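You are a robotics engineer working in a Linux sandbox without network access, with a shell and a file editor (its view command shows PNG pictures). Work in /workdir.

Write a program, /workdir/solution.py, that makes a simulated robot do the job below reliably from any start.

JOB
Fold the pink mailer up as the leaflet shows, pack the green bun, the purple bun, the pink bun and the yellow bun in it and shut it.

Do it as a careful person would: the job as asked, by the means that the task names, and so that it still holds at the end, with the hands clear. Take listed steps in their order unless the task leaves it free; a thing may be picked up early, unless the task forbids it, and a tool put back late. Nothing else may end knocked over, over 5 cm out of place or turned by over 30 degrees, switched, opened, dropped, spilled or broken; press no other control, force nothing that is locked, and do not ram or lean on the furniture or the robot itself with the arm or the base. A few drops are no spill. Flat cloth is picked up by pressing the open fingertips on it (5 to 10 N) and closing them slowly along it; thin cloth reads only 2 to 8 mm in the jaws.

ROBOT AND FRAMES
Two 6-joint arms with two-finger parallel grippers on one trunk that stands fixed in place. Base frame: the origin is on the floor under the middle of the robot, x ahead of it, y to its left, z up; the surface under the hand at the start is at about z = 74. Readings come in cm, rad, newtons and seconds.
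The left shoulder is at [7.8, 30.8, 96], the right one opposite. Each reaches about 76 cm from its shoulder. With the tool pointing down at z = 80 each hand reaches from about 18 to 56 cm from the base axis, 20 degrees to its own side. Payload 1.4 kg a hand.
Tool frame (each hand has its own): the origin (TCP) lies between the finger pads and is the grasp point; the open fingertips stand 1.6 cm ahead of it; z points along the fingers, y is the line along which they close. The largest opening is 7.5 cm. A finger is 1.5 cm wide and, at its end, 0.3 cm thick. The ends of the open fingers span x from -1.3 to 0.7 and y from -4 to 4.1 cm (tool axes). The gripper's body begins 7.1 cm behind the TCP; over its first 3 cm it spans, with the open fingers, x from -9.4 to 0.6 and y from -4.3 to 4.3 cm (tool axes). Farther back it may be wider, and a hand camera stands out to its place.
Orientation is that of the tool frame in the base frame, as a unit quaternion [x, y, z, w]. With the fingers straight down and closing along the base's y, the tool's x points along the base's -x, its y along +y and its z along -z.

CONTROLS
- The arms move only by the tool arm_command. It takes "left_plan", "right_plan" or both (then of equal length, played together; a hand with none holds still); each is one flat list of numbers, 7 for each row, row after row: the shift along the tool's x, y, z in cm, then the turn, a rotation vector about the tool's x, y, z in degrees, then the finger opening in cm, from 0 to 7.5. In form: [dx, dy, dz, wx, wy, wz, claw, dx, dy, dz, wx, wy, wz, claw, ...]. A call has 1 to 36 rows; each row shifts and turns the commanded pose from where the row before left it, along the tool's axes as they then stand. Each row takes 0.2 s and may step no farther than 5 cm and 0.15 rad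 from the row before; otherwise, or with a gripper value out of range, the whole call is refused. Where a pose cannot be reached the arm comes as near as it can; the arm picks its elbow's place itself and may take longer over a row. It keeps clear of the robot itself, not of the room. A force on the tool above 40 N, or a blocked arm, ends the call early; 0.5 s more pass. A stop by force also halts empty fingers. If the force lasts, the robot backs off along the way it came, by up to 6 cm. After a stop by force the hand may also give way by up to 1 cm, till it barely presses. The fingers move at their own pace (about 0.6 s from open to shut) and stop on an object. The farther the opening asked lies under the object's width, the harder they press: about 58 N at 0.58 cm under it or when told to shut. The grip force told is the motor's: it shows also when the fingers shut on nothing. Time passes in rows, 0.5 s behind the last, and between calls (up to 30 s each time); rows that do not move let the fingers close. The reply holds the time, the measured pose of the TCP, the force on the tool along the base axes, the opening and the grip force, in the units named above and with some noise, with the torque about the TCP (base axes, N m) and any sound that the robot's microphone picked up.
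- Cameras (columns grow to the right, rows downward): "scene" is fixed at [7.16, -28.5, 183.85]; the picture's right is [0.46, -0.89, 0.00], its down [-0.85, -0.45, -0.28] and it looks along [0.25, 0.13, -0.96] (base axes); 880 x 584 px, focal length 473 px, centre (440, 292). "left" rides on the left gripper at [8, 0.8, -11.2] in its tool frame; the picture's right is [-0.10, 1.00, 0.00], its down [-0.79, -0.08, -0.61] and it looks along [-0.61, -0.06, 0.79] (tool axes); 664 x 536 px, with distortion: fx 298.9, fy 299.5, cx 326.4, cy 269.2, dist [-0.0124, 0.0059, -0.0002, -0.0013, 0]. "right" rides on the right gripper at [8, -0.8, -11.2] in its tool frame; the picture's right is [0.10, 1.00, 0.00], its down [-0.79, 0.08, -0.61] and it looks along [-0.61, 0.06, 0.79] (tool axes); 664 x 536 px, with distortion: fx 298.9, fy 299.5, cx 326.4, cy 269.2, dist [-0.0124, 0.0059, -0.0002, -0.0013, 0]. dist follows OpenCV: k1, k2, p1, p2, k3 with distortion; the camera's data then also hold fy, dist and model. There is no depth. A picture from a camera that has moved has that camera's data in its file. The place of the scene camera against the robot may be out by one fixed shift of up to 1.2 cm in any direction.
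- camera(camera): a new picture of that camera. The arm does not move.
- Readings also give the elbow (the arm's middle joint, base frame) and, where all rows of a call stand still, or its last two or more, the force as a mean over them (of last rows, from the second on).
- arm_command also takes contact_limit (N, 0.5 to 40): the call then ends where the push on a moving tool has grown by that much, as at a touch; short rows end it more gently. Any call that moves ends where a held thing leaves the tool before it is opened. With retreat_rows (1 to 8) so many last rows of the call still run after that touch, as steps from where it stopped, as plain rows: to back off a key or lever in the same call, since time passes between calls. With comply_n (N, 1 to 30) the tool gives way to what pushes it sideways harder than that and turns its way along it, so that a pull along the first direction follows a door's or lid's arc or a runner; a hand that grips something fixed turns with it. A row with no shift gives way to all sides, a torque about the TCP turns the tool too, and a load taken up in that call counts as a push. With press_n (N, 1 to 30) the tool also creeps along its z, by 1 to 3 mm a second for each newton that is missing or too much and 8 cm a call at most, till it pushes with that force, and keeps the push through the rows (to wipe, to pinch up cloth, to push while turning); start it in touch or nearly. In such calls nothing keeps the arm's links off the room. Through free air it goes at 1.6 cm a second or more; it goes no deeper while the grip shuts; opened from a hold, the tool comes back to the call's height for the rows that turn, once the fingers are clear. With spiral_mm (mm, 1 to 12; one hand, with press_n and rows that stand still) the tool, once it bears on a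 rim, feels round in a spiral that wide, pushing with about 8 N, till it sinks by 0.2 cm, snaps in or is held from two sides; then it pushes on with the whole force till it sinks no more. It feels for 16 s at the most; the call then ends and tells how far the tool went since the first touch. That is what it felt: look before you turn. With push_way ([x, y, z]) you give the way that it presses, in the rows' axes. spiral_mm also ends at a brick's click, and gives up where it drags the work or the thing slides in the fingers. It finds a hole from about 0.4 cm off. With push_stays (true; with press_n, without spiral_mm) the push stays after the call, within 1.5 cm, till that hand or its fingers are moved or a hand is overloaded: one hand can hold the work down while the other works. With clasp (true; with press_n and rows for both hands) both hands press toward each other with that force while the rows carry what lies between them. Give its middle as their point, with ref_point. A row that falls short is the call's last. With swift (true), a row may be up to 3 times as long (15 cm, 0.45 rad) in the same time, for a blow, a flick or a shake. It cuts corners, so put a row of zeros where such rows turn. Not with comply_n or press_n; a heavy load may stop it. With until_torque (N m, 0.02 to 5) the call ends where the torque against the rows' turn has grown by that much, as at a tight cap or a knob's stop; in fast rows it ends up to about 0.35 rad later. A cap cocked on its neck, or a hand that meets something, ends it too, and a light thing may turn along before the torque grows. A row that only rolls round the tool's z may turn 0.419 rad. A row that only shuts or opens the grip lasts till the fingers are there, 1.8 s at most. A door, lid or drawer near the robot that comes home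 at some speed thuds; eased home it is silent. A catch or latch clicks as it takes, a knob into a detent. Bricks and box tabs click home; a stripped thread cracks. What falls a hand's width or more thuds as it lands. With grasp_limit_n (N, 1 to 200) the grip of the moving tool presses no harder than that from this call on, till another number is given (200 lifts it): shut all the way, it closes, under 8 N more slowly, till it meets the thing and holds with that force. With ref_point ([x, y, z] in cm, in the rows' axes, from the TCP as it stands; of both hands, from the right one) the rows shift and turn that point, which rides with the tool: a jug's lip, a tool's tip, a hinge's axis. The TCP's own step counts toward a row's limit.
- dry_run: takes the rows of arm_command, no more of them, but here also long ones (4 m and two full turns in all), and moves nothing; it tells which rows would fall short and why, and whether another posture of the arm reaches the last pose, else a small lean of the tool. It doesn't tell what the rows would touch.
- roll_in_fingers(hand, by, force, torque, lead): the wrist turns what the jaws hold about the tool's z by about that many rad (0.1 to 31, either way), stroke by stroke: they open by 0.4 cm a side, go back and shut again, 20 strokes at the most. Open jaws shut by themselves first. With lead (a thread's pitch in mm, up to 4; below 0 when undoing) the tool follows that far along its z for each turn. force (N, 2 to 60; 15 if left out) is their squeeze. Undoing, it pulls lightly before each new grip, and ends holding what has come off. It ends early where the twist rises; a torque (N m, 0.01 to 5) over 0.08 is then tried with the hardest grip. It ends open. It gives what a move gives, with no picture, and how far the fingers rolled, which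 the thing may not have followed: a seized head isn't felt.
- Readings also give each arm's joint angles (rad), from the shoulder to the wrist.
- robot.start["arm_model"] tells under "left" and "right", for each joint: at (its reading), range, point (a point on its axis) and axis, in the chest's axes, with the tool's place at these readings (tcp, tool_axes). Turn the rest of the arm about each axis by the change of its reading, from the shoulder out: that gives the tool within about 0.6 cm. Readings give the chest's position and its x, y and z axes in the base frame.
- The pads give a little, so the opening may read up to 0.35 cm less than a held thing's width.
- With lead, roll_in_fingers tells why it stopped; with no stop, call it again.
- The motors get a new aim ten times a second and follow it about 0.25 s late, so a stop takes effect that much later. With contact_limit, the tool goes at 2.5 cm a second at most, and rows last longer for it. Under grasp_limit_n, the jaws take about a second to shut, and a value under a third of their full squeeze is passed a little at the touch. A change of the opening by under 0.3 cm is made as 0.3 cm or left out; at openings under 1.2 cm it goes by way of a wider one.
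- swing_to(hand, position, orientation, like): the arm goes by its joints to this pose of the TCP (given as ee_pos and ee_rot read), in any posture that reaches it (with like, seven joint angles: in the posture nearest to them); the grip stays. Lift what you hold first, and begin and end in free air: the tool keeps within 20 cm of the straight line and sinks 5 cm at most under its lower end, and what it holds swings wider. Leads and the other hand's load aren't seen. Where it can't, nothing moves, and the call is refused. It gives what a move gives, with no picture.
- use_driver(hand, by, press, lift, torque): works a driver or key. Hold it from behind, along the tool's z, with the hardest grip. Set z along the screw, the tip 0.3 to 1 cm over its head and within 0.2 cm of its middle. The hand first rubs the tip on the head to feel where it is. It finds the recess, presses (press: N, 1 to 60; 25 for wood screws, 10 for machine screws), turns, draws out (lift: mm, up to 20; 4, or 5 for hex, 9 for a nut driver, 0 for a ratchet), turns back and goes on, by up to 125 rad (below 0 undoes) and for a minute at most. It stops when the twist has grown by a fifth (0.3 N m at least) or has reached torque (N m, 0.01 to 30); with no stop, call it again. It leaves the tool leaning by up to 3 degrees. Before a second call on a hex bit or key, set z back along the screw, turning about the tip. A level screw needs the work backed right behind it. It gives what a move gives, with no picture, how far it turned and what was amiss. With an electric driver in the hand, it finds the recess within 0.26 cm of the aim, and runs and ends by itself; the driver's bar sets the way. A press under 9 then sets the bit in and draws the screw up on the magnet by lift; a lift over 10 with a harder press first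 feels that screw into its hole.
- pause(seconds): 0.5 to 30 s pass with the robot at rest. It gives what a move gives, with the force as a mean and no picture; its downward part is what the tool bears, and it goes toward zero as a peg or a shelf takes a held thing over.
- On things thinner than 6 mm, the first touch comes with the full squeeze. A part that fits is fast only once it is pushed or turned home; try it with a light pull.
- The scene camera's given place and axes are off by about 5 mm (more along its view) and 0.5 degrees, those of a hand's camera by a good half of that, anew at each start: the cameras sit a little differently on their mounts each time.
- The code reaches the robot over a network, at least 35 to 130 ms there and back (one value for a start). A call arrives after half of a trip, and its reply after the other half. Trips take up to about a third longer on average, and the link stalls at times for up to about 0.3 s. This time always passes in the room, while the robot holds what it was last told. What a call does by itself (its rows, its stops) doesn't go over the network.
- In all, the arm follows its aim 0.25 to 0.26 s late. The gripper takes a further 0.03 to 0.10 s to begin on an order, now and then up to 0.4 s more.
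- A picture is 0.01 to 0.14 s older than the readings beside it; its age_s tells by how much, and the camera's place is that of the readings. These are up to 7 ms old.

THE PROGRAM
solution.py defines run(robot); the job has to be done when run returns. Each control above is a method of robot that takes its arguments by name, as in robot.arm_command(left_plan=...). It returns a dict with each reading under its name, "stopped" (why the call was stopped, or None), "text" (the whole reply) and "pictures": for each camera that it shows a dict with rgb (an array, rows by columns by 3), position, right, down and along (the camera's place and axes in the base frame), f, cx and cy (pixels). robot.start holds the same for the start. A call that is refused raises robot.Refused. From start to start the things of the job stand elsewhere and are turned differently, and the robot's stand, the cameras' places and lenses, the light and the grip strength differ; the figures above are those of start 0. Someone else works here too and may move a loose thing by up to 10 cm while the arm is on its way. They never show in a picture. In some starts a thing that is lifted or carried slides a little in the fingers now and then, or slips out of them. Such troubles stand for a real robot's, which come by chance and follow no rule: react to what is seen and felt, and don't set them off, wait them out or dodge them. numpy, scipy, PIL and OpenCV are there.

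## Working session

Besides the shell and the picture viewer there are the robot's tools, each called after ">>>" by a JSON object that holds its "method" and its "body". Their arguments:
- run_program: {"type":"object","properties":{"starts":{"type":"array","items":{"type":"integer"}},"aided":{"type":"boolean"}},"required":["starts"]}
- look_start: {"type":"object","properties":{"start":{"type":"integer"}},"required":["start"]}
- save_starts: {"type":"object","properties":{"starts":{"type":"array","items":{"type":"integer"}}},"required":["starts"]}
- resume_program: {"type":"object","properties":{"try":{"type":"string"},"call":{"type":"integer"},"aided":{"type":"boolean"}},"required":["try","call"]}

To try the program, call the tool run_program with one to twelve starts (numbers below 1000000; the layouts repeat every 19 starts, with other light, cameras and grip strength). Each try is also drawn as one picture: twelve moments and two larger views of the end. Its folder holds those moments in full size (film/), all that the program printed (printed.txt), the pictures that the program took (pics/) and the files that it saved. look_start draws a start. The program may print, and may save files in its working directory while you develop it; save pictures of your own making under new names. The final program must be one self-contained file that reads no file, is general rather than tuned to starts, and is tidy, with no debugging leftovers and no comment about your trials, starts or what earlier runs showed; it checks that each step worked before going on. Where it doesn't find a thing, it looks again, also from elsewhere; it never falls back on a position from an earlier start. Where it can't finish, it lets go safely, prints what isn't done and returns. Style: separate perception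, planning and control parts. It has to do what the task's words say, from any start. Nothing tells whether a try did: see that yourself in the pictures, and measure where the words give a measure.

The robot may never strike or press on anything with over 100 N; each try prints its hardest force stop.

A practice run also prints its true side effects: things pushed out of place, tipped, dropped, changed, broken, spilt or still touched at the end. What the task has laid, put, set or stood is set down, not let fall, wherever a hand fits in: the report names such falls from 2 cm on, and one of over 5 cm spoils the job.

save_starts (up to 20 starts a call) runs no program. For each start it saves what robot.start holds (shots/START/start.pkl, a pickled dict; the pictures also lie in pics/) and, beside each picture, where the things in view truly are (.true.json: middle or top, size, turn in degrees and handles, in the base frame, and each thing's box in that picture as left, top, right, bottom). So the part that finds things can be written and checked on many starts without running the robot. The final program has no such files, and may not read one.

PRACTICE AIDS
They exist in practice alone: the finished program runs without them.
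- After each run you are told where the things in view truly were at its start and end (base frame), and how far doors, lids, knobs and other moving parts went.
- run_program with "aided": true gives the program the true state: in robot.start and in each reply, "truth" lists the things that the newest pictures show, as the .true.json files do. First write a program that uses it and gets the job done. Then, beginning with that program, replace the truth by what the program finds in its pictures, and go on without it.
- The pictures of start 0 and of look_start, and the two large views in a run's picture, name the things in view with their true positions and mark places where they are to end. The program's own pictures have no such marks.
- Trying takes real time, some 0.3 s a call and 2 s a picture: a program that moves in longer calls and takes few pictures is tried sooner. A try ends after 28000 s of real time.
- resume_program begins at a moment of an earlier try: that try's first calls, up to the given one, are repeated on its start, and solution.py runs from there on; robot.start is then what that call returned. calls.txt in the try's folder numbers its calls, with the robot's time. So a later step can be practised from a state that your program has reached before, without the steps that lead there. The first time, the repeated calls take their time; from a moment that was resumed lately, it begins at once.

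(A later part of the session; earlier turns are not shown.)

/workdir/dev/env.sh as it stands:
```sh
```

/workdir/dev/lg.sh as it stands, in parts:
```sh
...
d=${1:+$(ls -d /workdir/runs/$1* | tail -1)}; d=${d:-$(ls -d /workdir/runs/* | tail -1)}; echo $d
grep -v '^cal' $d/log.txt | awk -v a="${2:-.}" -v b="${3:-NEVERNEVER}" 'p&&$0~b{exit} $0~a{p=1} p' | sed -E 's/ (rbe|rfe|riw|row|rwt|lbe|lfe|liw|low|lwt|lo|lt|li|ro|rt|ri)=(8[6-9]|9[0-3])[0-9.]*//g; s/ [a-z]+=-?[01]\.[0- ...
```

```bash
cd /workdir/dev; grep -A8 "#299 clamp" ../runs/069_start0/log.txt | cut -c1-260; for s in 2 3 4 8; do echo "== $s"; grep "clamped\|rolled w\|squeezed\|drag top\|click\|pressed" ../runs/069_start$s/log.txt | sed -E 's/ p [-0-9. ]+ e / e /; s/ r [-0-9.]+ [-0-9.]+ [-0-9.]+ F/ F/; s/ (rbe|rfe|lbe|lfe|row|low|llw|rlw|l|tf)=[-0-9.]+//g; s/\([-0-9. ]*\)//' | cut -c1-130; done
```

```text
t447 #299 clamp w 0.29 r p -0.4 -12.5 3.3 e -0.09 -0.02 -0.12 r -0.1 0.1 0.1 F 0 0 -0 | (40.4 -0.7 3) bw=77.3 fw=82.4 l=0.8 rbe=90.5 rfe=90.4 riw=1.3 row=38.1 rwt=1.3 tf=-1.4
t451 #302 clamped w 0.23 r p 0.3 -12.3 2.2 e 0.61 0.23 0.45 r 0.2 -1.8 -0.2 F -2 -0 9 | (40.9 -0.5 4) bw=83.6 fw=91.3 rbe=92.3 rfe=92.5 riw=1.3 row=38.1 rwt=1.2 tf=-1.4
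== checkpoint held_left call 302 t 451.50 (40.9 -0.5 4) bw=83.6 fw=91.3 rbe=92.3 rfe=92.5 riw=1.3 row=38.1 rwt=1.2 tf=-1.4
t455 #304 see l 39.79 -1.30 4.6 moved [0.58 0.17 0.92] share 0.63/112 f=92 b=84 lfe=93 lbe=87 lo=40 rfe=90 rbe=93 ro=39 | (40.9 -0.5 4) fw=91.3 liw=1.3 low=39.3 lwt=1.3 rbe=92.2 rfe=92.4 riw=1.3 row=38.1 rwt=1.2
t466 #307 rolled w 2.60 l p -1.0 11.6 3.2 e 0.47 -0.11 0.33 r -0.4 -0.7 0.2 F -0 0 2 | (40.9 -0.5 4) lbe=90.0 lfe=90.3 liw=92.2 low=90.4 lwt=69.8 rbe=91.8 rfe=92.1 riw=1.3 row=38.1 rwt=1.2
t469 #308 squeezed w 0.86 l p -1.2 12.5 3.5 e 0.35 -0.04 0.16 r -0.3 -0.7 0.3 F 1 -2 -1 | (40.8 -0.5 4 tilt1) lbe=89.6 lfe=89.6 liw=112.6 low=90.1 lwt=67.4 rbe=91.9 rfe=92.2 riw=1.3 row=38.1 rwt=1.2
t472 #309 drag top w 0.89 g 15 l p -1.4 12.5 4.3 e 0.10 -0.02 0.11 r -0.3 -0.2 0.0 F 1 -1 -0 | (40.8 -0.4 5 tilt1) lbe=89.8 lfe=89.7 liw=116.0 low=90.2 lwt=63.8 rbe=91.6 rfe=92.0 riw=1.3 row=38.0 rwt=1.2
t474 #310 drag 0.6 w 0.89 g 14 l p -1.5 12.5 3.9 e 0.01 -0.05 0.32 r -0.2 -0.2 0.1 F -1 0 5 | (40.8 -0.4 5) lbe=89.8 lfe=89.8 liw=115.7 low=90.3 lwt=64.1 rbe=91.1 rfe=91.5 riw=1.2 row=38.0 rwt=1.2
t475 #311 drag 0.9 w 0.89 g 14 l p -1.5 12.5 3.9 e 0.01 -0.02 0.54 r -0.1 -0.2 0.2 F -3 2 13 | (40.8 -0.4 5) lbe=89.8 lfe=89.8 liw=115.7 low=90.3 lwt=64.1 rbe=91.1 rfe=91.4 riw=1.2 row=38.0 rwt=1.2
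== 2
t442 #278 clamped w 0.23 r e 0.63 0.37 0.45 F -2 -1 5 |  bw=89.2 fw=88.0 liw=1.3 riw=1.3 rwt=1.2
t459 #284 rolled w 2.53 l e 0.42 -0.20 0.48 F -1 1 13 |  liw=61.5 lwt=98.4 riw=1.2 rwt=1.2
t462 #285 squeezed w 0.87 l e 0.39 -0.24 0.12 F 1 -1 0 |  liw=109.6 lwt=70.5 riw=1.2 rwt=1.2
t465 #286 drag top w 0.90 g 17 l e 0.05 -0.14 -0.09 F 0 -0 -0 |  liw=108.4 lwt=71.7 riw=1.2 rwt=1.2
  !! call 289 ['heard: click']
t474 #293 pressed l e 0.01 0.07 0.45 F -4 1 13 |  liw=90.4 lwt=88.9 riw=1.2 rwt=1.2
t508 #310 rolled w 2.67 r e 0.92 0.16 0.58 F -2 -3 15 |  fw=89.0 liw=90.4 lwt=88.9 riw=61.5 rwt=97.9
t511 #311 squeezed w 0.85 r e 0.78 0.14 0.09 F 0 -1 -3 |  fw=89.0 liw=90.4 lwt=88.9 riw=111.1 rwt=68.9
t514 #312 drag top w 0.92 g 12 r e 0.45 0.07 -0.01 F 1 1 0 |  fw=89.0 liw=90.5 lwt=88.8 riw=109.6 rwt=70.5
  !! call 314 ['heard: click']
t523 #319 pressed r e 0.07 0.08 0.63 F -6 -2 19 |  liw=90.5 lwt=88.8 riw=85.4 rwt=94.3
== 3
t461 #305 clamped w 0.23 r e 0.94 0.34 0.67 F -3 -1 8 |  bw=85.6 fw=86.6 liw=1.3 riw=1.3 rwt=1.3
t476 #310 rolled w 2.52 l e 0.35 -0.08 0.62 F -4 1 13 |  liw=63.0 lwt=97.1 riw=1.3 rwt=1.2
t480 #311 squeezed w 0.85 l e 0.31 -0.15 0.09 F 1 -1 -2 |  liw=110.2 lwt=69.9 riw=1.3 rwt=1.2
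t482 #312 drag top w 0.90 g 9 l e 0.06 -0.12 0.10 F 0 -0 -0 |  liw=110.3 lwt=69.8 riw=1.3 rwt=1.2
  !! call 314 ['heard: click']
t490 #318 pressed l e -0.12 0.02 0.58 F -3 2 10 |  liw=92.9 lwt=86.4 riw=1.2 rwt=1.2
t521 #335 rolled w 2.67 r e 0.48 0.14 0.47 F -3 -1 13 |  fw=88.8 liw=93.2 lwt=86.1 riw=60.2 rwt=99.0
t524 #336 squeezed w 0.85 r e 0.49 0.10 0.06 F 0 1 -2 |  fw=88.7 liw=93.3 lwt=86.1 riw=110.2 rwt=69.9
t527 #337 drag top w 0.90 g 9 r e 0.01 0.11 -0.09 F 1 1 -0 |  fw=88.8 liw=93.3 lwt=86.1 riw=110.0 rwt=70.0
  !! call 339 ['heard: click']
t536 #344 pressed r e 0.00 0.07 0.56 F -4 -1 16 |  liw=93.3 lwt=86.0 riw=86.0 rwt=93.3
== 4
t454 #305 clamped w 0.20 r e 0.76 0.19 0.35 F -3 -1 6 |  bw=88.7 fw=87.3 riw=1.3 rwt=1.2
t470 #310 rolled w 2.58 l e 0.49 -0.23 0.70 F -2 1 13 |  liw=60.3 lwt=98.9 riw=1.3 rwt=1.2
t473 #311 squeezed w 0.85 l e 0.34 -0.30 0.22 F 0 -1 -2 |  liw=110.9 lwt=69.1 riw=1.2 rwt=1.2
t476 #312 drag top w 0.92 g 12 l e 0.12 -0.22 0.13 F 1 -1 -0 |  liw=110.4 lwt=69.7 riw=1.2 rwt=1.2
  !! call 315 ['heard: click']
t487 #321 pressed l e 0.04 -0.11 0.51 F -3 2 13 |  liw=89.1 lwt=90.3 riw=1.2 rwt=1.2
t518 #338 rolled w 2.62 r e 0.62 0.26 0.52 F 0 -0 5 |  fw=89.0 liw=89.3 lwt=90.1 riw=61.2 rwt=98.7
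t521 #339 squeezed w 0.88 r e 0.57 0.17 0.12 F 1 2 -2 |  fw=88.9 liw=89.4 lwt=90.0 riw=109.5 rwt=70.6
t524 #340 drag top w 0.88 g 13 r e 0.30 0.10 0.00 F 1 2 -0 |  fw=88.9 liw=89.4 lwt=89.9 riw=110.1 rwt=70.0
  !! call 342 ['heard: click']
t534 #347 pressed r e -0.02 0.02 0.52 F -4 -1 13 |  liw=89.4 lwt=89.9 riw=93.9 rwt=85.4
== 8
t490 #318 clamped w 0.23 r e 0.38 0.28 0.30 F -3 0 9 |  bw=89.1 fw=88.0 riw=1.3 rwt=1.2
t507 #324 rolled w 2.58 l e 0.30 -0.09 0.23 F -0 -1 1 |  liw=77.5 lwt=85.5 riw=1.2 rwt=1.2
t510 #325 squeezed w 0.87 l e 0.23 -0.05 0.04 F 1 -2 -1 |  liw=110.8 lwt=69.3 riw=1.2 rwt=1.2
t513 #326 drag top w 0.90 g 8 l e 0.00 -0.03 -0.01 F 0 -0 -0 |  liw=110.6 lwt=69.4 riw=1.2 rwt=1.2
  !! call 328 ['heard: click']
t523 #333 pressed l e 0.15 -0.11 0.47 F -3 0 11 |  liw=89.9 lwt=89.4 rwt=1.2
t556 #350 rolled w 2.55 r e 0.83 0.15 1.05 F -3 -1 13 |  bw=89.1 fw=89.3 lwt=89.2 riw=60.7 rwt=98.6
t560 #351 squeezed w 0.87 r e 0.67 0.12 0.28 F 2 1 -5 |  fw=89.2 lwt=89.1 riw=108.5 rwt=71.6
t563 #352 drag top w 0.90 g 18 r e 0.51 0.17 0.42 F -0 -1 -0 |  fw=89.3 lwt=89.1 riw=103.0 rwt=77.3
  !! call 355 ['heard: click']
t573 #360 pressed r e 0.02 -0.07 0.72 F -7 -2 22 |  liw=90.2 lwt=89.1 riw=85.1 rwt=94.2
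```

```bash
cd /workdir/dev; ls; wc -l src/*; cat env.sh build.sh lg.sh ed.py
```

```text
__pycache__
build.sh
cal1.py
cal2.py
cal3.py
cal4.py
devtail.py
e1.py
e10.py
e2.py
e3.py
e4.py
e5.py
e6.py
e7.py
e8.py
e9.py
ed.py
env.sh
ex1.py
ex2.py
ex3.py
ex4.py
fake.py
fit2_011_start10.pkl
fit2_011_start13.pkl
fit_011_start10.pkl
fit_011_start13.pkl
flat.py
fz.py
kin.py
layouts.pkl
lg.sh
mont.py
sol.py
src
util.py
vis.py
x1.py
x_full.py
x_pack.py
xlib.py
   116 src/00_geometry.py
   120 src/10_arm.py
   140 src/20_mailer.py
   176 src/30_vision.py
   211 src/32_track.py
    51 src/33_things.py
    83 src/34_buns.py
   168 src/35_room.py
   293 src/37_plan.py
    83 src/38_planbuns.py
   158 src/40_control.py
   250 src/50_hands.py
   304 src/60_fold.py
   145 src/70_pack.py
    70 src/75_shut.py
    83 src/80_job.py
  2451 total
#!/bin/bash
# usage: build.sh exp.py  -> dev solution with an experiment tail
cd /workdir/dev; cat src/[0-8]*.py devtail.py $1 > /workdir/solution.py; cat src/[0-8]*.py devtail.py > /workdir/dev/sol.py; python3 -m py_compile /workdir/solution.py
#!/bin/bash
# usage: lg.sh runprefix [from-regex] [to-regex]
d=${1:+$(ls -d /workdir/runs/$1* | tail -1)}; d=${d:-$(ls -d /workdir/runs/* | tail -1)}; echo $d
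grep -v '^cal' $d/log.txt | awk -v a="${2:-.}" -v b="${3:-NEVERNEVER}" 'p&&$0~b{exit} $0~a{p=1} p' | sed -E 's/ (rbe|rfe|riw|row|rwt|lbe|lfe|liw|low|lwt|lo|lt|li|ro|rt|ri)=(8[6-9]|9[0-3])[0-9.]*//g; s/ [a-z]+=-?[01]\.[0-9]//g; s/np.float64\(([-0-9]*\.[0-9][0-9])[0-9]*\)/\1/g; s/ r [-0-9.]+ [-0-9.]+ [-0-9.]+ F/ F/' | cut -c1-${W:-200}
def sub(path, a, b):
    path='/workdir/dev/src/'+path if not path.endswith('.py') or '/' not in path and path[0].isdigit() else path
    s=open(path).read(); assert s.count(a)==1, (path,s.count(a),a); open(path,'w').write(s.replace(a,b))
def between(path, a, b, new):
    path='/workdir/dev/src/'+path
    s=open(path).read(); i=s.index(a); j=s.index(b,i) if b else len(s); open(path,'w').write(s[:i]+new+s[j:])
```

```bash
cd /workdir/dev; cat src/40_control.py src/50_hands.py
```

```text
# ======================================================================== control

class Rig:
    """Both arms, driven by true poses in the base frame."""
    ROWS_PER_CALL = 36

    def __init__(self, robot):
        self.robot = robot
        self.state = robot.start
        self.aim = {h: self.read(h) for h in HANDS}
        self.opening = {h: float(min(7.5, self.width(h))) for h in HANDS}
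        self.cal = {h: Calibration(h, inverse(self.read(h)) @ View(h, robot.start["pictures"][h]).told) for h in HANDS}
        self.trim = {h: np.zeros(3) for h in HANDS}
        self.card_colour = {}
        self.scene_pose = None
        self.clicks = 0

    def read(self, hand):
        pose = shift(*self.state[hand + "_ee_pos"])
        pose[:3, :3] = Rotation.from_quat(self.state[hand + "_ee_rot"]).as_matrix()
        return pose

    def at(self, hand):
        """Where the tool truly is."""
        return self.cal[hand].true(self.read(hand))

    def goal(self, hand):
        """Where the tool is meant to be: its aim, less the trim that makes up for the soft joints."""
        return shift(*-self.trim[hand]) @ self.cal[hand].true(self.aim[hand])

    def lag(self, hand):
        """How far the tool is held off its goal."""
        return self.at(hand)[:3, 3] - self.goal(hand)[:3, 3]

    def force(self, hand):
        return np.array(self.state.get(hand + "_mean force", self.state[hand + "_ft_force"]), float)

    def width(self, hand):
        return float(self.state[hand + "_width"])

    def look(self, camera):
        view = View(camera, self.robot.camera(camera=camera)["pictures"][camera])
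        if camera in HANDS:
            cal = self.cal[camera]
            view.read = view.told @ inverse(cal.nominal_mount)
            view.pose = cal.true(view.read) @ cal.mount()
        elif self.scene_pose is not None:
            view.pose = self.scene_pose
        if camera in self.card_colour:
            view.classify(self.card_colour[camera])
        return view

    def rows(self, hand, poses, opening=None, step=3.0, swing=7.0, rest=0):
        """Rows (pose, opening) through the given poses, at most `step` cm and `swing` degrees each."""
        opening = self.opening[hand] if opening is None else opening
        last, rows = self.goal(hand), []
        for pose in [poses] if isinstance(poses, np.ndarray) else poses:
            change = untwist(inverse(last) @ pose)
            count = max(1, int(np.ceil(max(np.linalg.norm(change[:3]) / step, np.linalg.norm(change[3:]) / swing) - 0.01)))
            rows += [(blend(last, pose, (i + 1) / count), opening) for i in range(count)]
            last = pose
        return rows + [(last, opening)] * rest

    def route_rows(self, hand, way, opening):
        """Rows along a route: long ones in the open and short ones near things."""
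        poses = [self.cal[hand].frames(q)[-1] for q, _ in way]
        costs = [0.0]
        for a, b, (_, gap) in zip(poses, poses[1:], way[1:]):
            change = untwist(inverse(a) @ b)
            pace = float(np.clip(0.35 + 0.25 * gap, 0.35, 1.0))
            costs.append(costs[-1] + 1e-6 + max(np.linalg.norm(change[:3]) / 4.4, np.linalg.norm(change[3:]) / 7.8) / pace)
        joints = np.array([q for q, _ in way])
        stops = np.linspace(0, costs[-1], int(costs[-1]) + 2)[1:]
        joints = np.stack([np.interp(stops, costs, column) for column in joints.T], 1)
        return self.rows(hand, [self.cal[hand].frames(q)[-1] for q in joints], opening, step=4.8, swing=8.4)

    def play(self, plans, holding=True, **options):
        """Play rows for one or both hands. A stop is a setback, but not that of a hand that isn't meant to hold."""
        count = max(len(rows) for rows in plans.values())
        left = {hand: rows + rows[-1:] * (count - len(rows)) for hand, rows in plans.items()}
        while any(left.values()):
            call, aims = {}, {}
            for hand, rows in left.items():
                flat, last = [], self.aim[hand]
                for pose, self.opening[hand] in rows[:self.ROWS_PER_CALL]:
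                    step = untwist(inverse(last) @ self.cal[hand].read_for(shift(*self.trim[hand]) @ pose))
                    step = np.round(step / max(1, np.linalg.norm(step[:3]) / 4.95, np.linalg.norm(step[3:]) / 8.55), 4)
                    flat += [*map(float, step), round(float(np.clip(self.opening[hand], 0, 7.5)), 3)]
                    last = last @ twist(step)
                call[hand + "_plan"], aims[hand] = flat, last
            self.state, played = self.robot.arm_command(**call, **options), self.ROWS_PER_CALL
            self.aim.update(aims)
            self.clicks += len(re.findall(r"^heard.*click", self.state["text"], re.M))
            for hand in HANDS:
                fell_short = hand + " hand out of reach" in self.state["text"]
                if fell_short or (self.state["stopped"] and hand in plans):
                    miss, self.aim[hand] = np.linalg.norm((self.aim[hand] - self.read(hand))[:3, 3]), self.read(hand)
                    if fell_short and miss > 2.0 and not self.state["stopped"]:
                        raise Setback("the %s hand fell short" % hand)
            if self.state["stopped"]:
                row = re.search(r"stopped in row (\d+).*left the tool", self.state["text"])
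                if holding or not row:
                    raise Setback("the arm was stopped: %s" % self.state["stopped"])
                played = max(1, int(row.group(1)) - 1)
            left = {hand: rows[played:] for hand, rows in left.items()}

    def retrim(self, hand, axes=(0, 0, 1)):
        """In free air: from the next move on, aim off by as much as the tool now lags along these axes."""
        self.trim[hand] = np.clip(self.trim[hand] - self.lag(hand), -1.5, 1.5) * axes

    def settle(self, hand, within=0.15):
        """In free air: trim the aim till the tool is at its goal."""
        pose = self.goal(hand)
        for _ in range(3):
            if np.linalg.norm(self.lag(hand)) > within:
                self.retrim(hand, (1, 1, 1))
                self.move(hand, pose)

    def move(self, hand, poses, opening=None, step=3.0, swing=7.0, rest=0, **options):
        self.play({hand: self.rows(hand, poses, opening, step, swing, rest)}, **options)

    def nudge(self, hand, by, **options):
        self.move(hand, shift(*by) @ self.goal(hand), **options)

    def insist(self, hand, pose, most=1.5):
        """Lead the goal beyond the pose till the soft arm is there in spite of what pushes it back."""
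        for _ in range(3):
            miss = pose[:3, 3] - self.at(hand)[:3, 3]
            lead = self.goal(hand)[:3, 3] + miss - pose[:3, 3]
            if np.linalg.norm(miss) < 0.15:
                return
            self.move(hand, shift(*lead * min(1, most / np.linalg.norm(lead))) @ pose)

    def blended(self, hand, rows, step=1.0, swing=5.0):
        """Short rows through the given ones (pose, opening), with the opening changing evenly on the way."""
        fine, (last, width) = [], (self.goal(hand), self.opening[hand])
        for pose, opening in rows:
            change = untwist(inverse(last) @ pose)
            count = int(max(np.linalg.norm(change[:3]) / step, np.linalg.norm(change[3:]) / swing, abs(opening - width) / step)) + 1
            fine += [(blend(last, pose, s), width + s * (opening - width)) for s in np.arange(1, count + 1) / count]
            last, width = pose, opening
        return fine

    def follow(self, hand, rows, step=1.0, swing=5.0):
        self.play({hand: self.blended(hand, rows, step, swing)}, holding=False)

    def wait(self, seconds):
        self.state = self.robot.pause(seconds=seconds)

    def touch_down(self, hand, pose):
        """Go down onto what is expected at this pose. Returns how much higher it was met."""
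        for depth in (0.5, 0.9, 1.3):
            self.move(hand, [shift(0, 0, 0.4) @ pose, shift(0, 0, -depth) @ pose][depth > 0.5:], step=1.5, rest=1)
            if self.lag(hand)[2] > 0.25:
                return self.at(hand)[2, 3] - pose[2, 3]
        raise Setback("the fingers met nothing to bear on")


# ======================================================================== the job

def parked(hand):
    return place((27, 42 * SIDE[hand], 99), upright(hand))


class Hands:
    """Looking, and moving about among the things."""

    def __init__(self, robot):
        self.rig = Rig(robot)
        self.world = World(self.rig.cal)
        self.idle, self.grips = set(HANDS), {}

    @property
    def mailer(self):
        return self.world.mailer

    @mailer.setter
    def mailer(self, mailer):
        self.world.mailer = mailer

    def survey(self):
        """Find the flat blank, the leaflet and the table's edge in the scene picture."""
        rig, world = self.rig, self.world
        rig.play({h: rig.rows(h, parked(h), 7.5, step=4) for h in HANDS})
        rig.scene_pose = None
        scene = rig.look("scene")
        blank, _ = search_blank([scene])
        if blank is None:
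            raise Setback("the mailer was not found")
        rig.card_colour["scene"] = scene.card_colour()
        scene.classify(rig.card_colour["scene"])
        for _ in range(2):
            fit = Fit([scene], Mailer(blank), {}, place_spread=(3, 3, 5))
            blank, scene.pose = fit.mailer.pose, fit.cameras[0]
        self.mailer, rig.scene_pose = fit.mailer, scene.pose
        world.leaflet = leaflet_dots(find_leaflet([scene])[0])
        world.table_edge, world.table_sides = find_table([scene])
        note("survey", pose3(blank), fit.share(), "leaflet", world.leaflet[[0, 432]], "edge", world.table_edge)  # DEV

    def calibrate(self):
        """Look at the flat blank from several postures to learn each arm's errors."""
        rig, blank = self.rig, self.mailer.pose
        x, y = np.clip(blank[:2, 3], (30, -14), (38, 14))
        postures = [((2, 16, 22), (0.1, -0.1), 10), ((2, 16, 10), (0.0, -0.1), 90), ((-2, 12, 8), (0.1, -0.7), 85),
                    ((9, 14, 9), (0.5, -0.4), 30), ((3, 24, 8), (-0.2, 0.1), 0), ((3, 14, 9), (-0.1, -0.5), 0),
                    ((8, 18, 12), (0.2, 0.0), 50)]
        seen = {h: [] for h in HANDS}
        rig.cal.update({h: Calibration(h, rig.cal[h].nominal_mount) for h in HANDS})
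        for (dx, dy, dz), (lean_x, lean_y), roll in postures:
            plans = {}
            for h in HANDS:
                s = SIDE[h]
                attitude = aim((lean_x, s * lean_y, -1), (-cosd(roll), s * sind(roll), 0))
                plans[h] = rig.rows(h, place((x + dx, y + s * dy, TABLE + dz), attitude), step=4, swing=8)
            rig.play(plans)
            for h in HANDS:
                view = rig.look(h)
                camera, covariance, share = fit_camera_to_blank(view, blank, len(rig.cal[h].views) < 3)
                note("cal", h, share, untwist(inverse(view.pose) @ camera))  # DEV
                if share > 0.55:
                    rig.cal[h].add(view.read, camera, covariance)
                    seen[h].append(view)
        rig.play({h: rig.rows(h, [shift(0, 0, 6) @ rig.goal(h), parked(h)], step=4) for h in HANDS})
        self.observe(["scene"])
        moved, self.mailer = untwist(inverse(blank) @ self.mailer.pose), Mailer(blank)
        note("blank moved", moved)  # DEV
        if np.linalg.norm(moved[:2]) > 0.4 or abs(moved[5]) > 1:
            raise Setback("the mailer was moved")
        for h in HANDS:
            cal = rig.cal[h]
            if len(seen[h]) < 4:
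                raise Setback("the %s camera did not make out the flat mailer" % h)
            rig.card_colour[h] = np.median([view.card_colour() for view in seen[h]], axis=0)
            tips = find_fingertips(seen[h], cal.mount())
            if tips is not None:
                cal.fingertips = (FINGERTIPS, tips)
                cal.solve()
            note("x", cal.x)  # DEV

    def other_arm(self, hand):
        other = OTHER[hand]
        return self.world.arm(other, self.rig.goal(other), self.rig.opening[other])

    def go(self, hand, pose, opening=None, load=0.0):
        """Move to a pose by a free way, with a load of this radius."""
        rig, cal = self.rig, self.rig.cal[hand]
        opening = rig.opening[hand] if opening is None else opening
        self.idle.discard(hand)
        self.make_room(hand, [pose])
        room = Room(cal, np.vstack([self.mailer.dots(), self.world.things()]), self.other_arm(hand), load)
        begin, end = cal.joints_for(rig.goal(hand)), cal.joints_for(pose)
        begin = arm_joints(hand, rig.read(hand)) if begin is None else begin
        way = None if joint_margin(end) < 1 else room.route(begin, end, BUN if load else max(opening, rig.opening[hand]))
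        if way is None:
            note("no way", hand, joint_margin(end), end is not None and room.gaps(end, opening), room.gaps(begin, opening))  # DEV
            raise Setback("no free way for the %s hand" % hand)
        rig.play({hand: rig.route_rows(hand, way, opening)}, holding=bool(load))
        rig.retrim(hand)

    def stand_by(self, hand):
        """Take the hand out of the way, to where its camera sees the mailer."""
        poses = watch_poses(hand, apply(self.mailer.pose, (0, 6 * SIDE[hand], 3)))
        self.go(hand, self.world.best_pose(hand, poses, 3.0, self.other_arm(hand))[1], 3.0)
        self.idle.add(hand)

    def park(self, hand):
        self.go(hand, parked(hand))
        self.idle.add(hand)

    def make_room(self, hand, poses, states=()):
        """Park the other hand if it stands by where this one, or the mailer, is about to pass."""
        other = OTHER[hand]
        if other in self.idle:
            balls = self.other_arm(hand)
            arms = [arm for arm in (self.world.arm(hand, pose, 7.5) for pose in poses) if arm is not None]
            if min([gap_to_balls(*balls, *arm) - 1.5 for arm in arms] + [gap_to_balls(*balls, m.dots()[::3]) for m in states] + [9]) < 2.0:
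                self.park(other)

    def observe(self, cameras, scans=(), loose=2.0):
        """Bring the model up to date from new pictures, trying the states of each scan."""
        views = [self.rig.look(camera) for camera in cameras]
        spreads = {name: 0.5 if name.endswith(("top", "inner", "outer")) and abs(angle) < 1 else loose
                   for name, angle in self.mailer.angles.items() if name not in self.mailer.locked()}
        spreads["base"] = 4.0 if self.mailer.angles["base"] > 3 else 0.1
        spreads.update({name: 8.0 for scan in scans for name in scan[0]})
        fit = self.fit(views, self.mailer, spreads, scans)
        if fit.share()[0] < 0.55:
            found = self.fit(views, search_mailer(views, self.mailer), spreads, scans)
            fit = max(fit, found, key=lambda f: f.support.sum())
        report(self, views, fit)  # DEV
        if fit.share()[0] < 0.4:
            raise Setback("the mailer was not made out")
        self.mailer = fit.mailer
        return fit

    @staticmethod
    def fit(views, mailer, spreads, scans):
        for _ in range(2):
            for scan in scans:
                mailer = best_of_scan(views, mailer, scan)
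            fit = Fit(views, mailer, spreads)
            mailer = fit.mailer
        return fit

    def hold_down(self, hand, pose, width):
        """Press the open fingertips on the flat card."""
        self.go(hand, shift(0, 0, 2.5) @ pose, width)
        higher = self.rig.touch_down(hand, pose)
        self.rig.move(hand, shift(0, 0, higher - 0.7) @ pose)
        show(self, hand, "hold %.2f" % higher)  # DEV

    def lift_off(self, hand):
        self.rig.nudge(hand, (0, 0, 3.5))

    def pinch(self, grip):
        """Shut the fingers on a flap."""
        hand = grip.hand
        self.rig.move(hand, self.rig.goal(hand), 0.0, rest=3, grasp_limit_n=200)
        show(self, hand, "pinch %.2f" % self.rig.width(hand))  # DEV
        if not 0.08 < self.rig.width(hand) < 0.7:
            raise Setback("the %s hand missed a flap" % hand)
        self.grips[hand] = grip

    def take(self, grip, opening=3.0, back=4.0, bend=(), scans=(), cameras=()):
        """Take hold of a flap that stands free. Shutting the fingers changes the creases by `bend`."""
        def held():
            return self.mailer.folded({name: self.mailer.angles[name] + by for name, by in bend})

        hand = grip.hand
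        self.go(hand, grip.pose(held()) @ shift(0, 0, -back), opening)
        self.observe([hand, *cameras], scans)
        self.rig.move(hand, [grip.pose(held()) @ shift(0, 0, -back), grip.pose(held())], step=1.5)
        self.rig.settle(hand, 0.25)
        self.pinch(grip)
        self.mailer = held()
        return grip

    def take_best(self, grips):
        """Take whichever of these holds has the most room."""
        return self.take(max(grips, key=lambda grip: self.world.held_score(grip, [self.mailer], 4.0)))

    def let_go(self, hand, opening=3.0, back=4.0):
        pose = self.rig.goal(hand)
        self.grips.pop(hand, None)
        self.rig.play({hand: [(pose, opening)] * 2 + self.rig.rows(hand, pose @ shift(0, 0, -back), opening, step=1.5)}, holding=False)

    def lead(self, grip, states, press=0.0, pace=1.0):
        """Lead the held flap through these states of the mailer."""
        path = [self.mailer]
        for state in states:
            change = untwist(inverse(grip.pose(path[-1])) @ grip.pose(state))
            path += between(path[-1], state, int(max(np.linalg.norm(change[:3]) / 1.5, np.linalg.norm(change[3:]) / 5) / pace) + 1)
        poses = [shift(0, 0, -press) @ grip.pose(m) for m in path[1:]]
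        self.make_room(grip.hand, poses[::-2], path[::-2])
        self.rig.move(grip.hand, poses)
        self.mailer = path[-1]
        show(self, grip.hand, "led w %.2f" % self.rig.width(grip.hand))  # DEV
        if self.rig.width(grip.hand) < 0.08:
            raise Setback("a flap slipped from the %s hand" % grip.hand)

    def carry(self, grip, wish, score):
        """Slide the mailer, with its creases at rest, to the best place near the wished one, or else near where it is."""
        rig, hand, here = self.rig, grip.hand, self.mailer.pose
        wish = wish or (here[0, 3], -SIDE[hand] * here[1, 3], -SIDE[hand] * yaw_of(here))
        stand = self.world.best_stand(hand, wish, lambda pose: score(self.mailer.moved(pose)))
        held = inverse(rig.at(hand)) @ here
        self.lead(grip, [self.mailer.moved(stand)], press=-0.1)
        there = rig.at(hand) @ held
        self.mailer = self.mailer.moved(on_table(*there[:2, 3], yaw_of(there)))

    def steady(self, hand, *how):
        """Hold the mailer by its front wall, with the other hand out of the way."""
        grip = wall_grip(hand, *how)
        if hand in self.grips and np.allclose(self.grips[hand].local, grip.local):
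            return self.grips[hand]
        self.release_all()
        return self.take(grip, 2.6, 4.5)

    def present(self, grip, poses, wish=None, folds=({},), staying=True, own_poses=lambda mailer: []):
        """Bring the mailer to where the other hand reaches `poses(mailer)` well, and hold it down or leave it there."""
        world = self.world

        def score(m):
            held = grip.pose(m)
            own = [held, held @ shift(0, 0, -5)] + own_poses(m)
            return min(world.stand_score(m), *(world.reach_score(grip.hand, m.folded(f), own) for f in folds),
                       world.reach_score(OTHER[grip.hand], m, poses(m), world.arm(grip.hand, held, 0.0) if staying else None))

        if not self.mailer.locked():
            self.lead(grip, [self.mailer.folded({"front": 88})])
        self.carry(grip, wish, score)
        if staying:
            self.lead(grip, [self.mailer], press=0.3)
        else:
            self.release_all()
            self.observe(CAMERAS)

    def release_all(self):
        for grip in list(self.grips.values()):
            self.lead(grip, [self.mailer])
            self.let_go(grip.hand, 2.2, 4.5)
            self.stand_by(grip.hand)

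    def expect(self, crease, least):
        if self.mailer.angles[crease] < least:
            raise Setback("the crease of the %s stands at only %.0f degrees" % (crease, self.mailer.angles[crease]))
```

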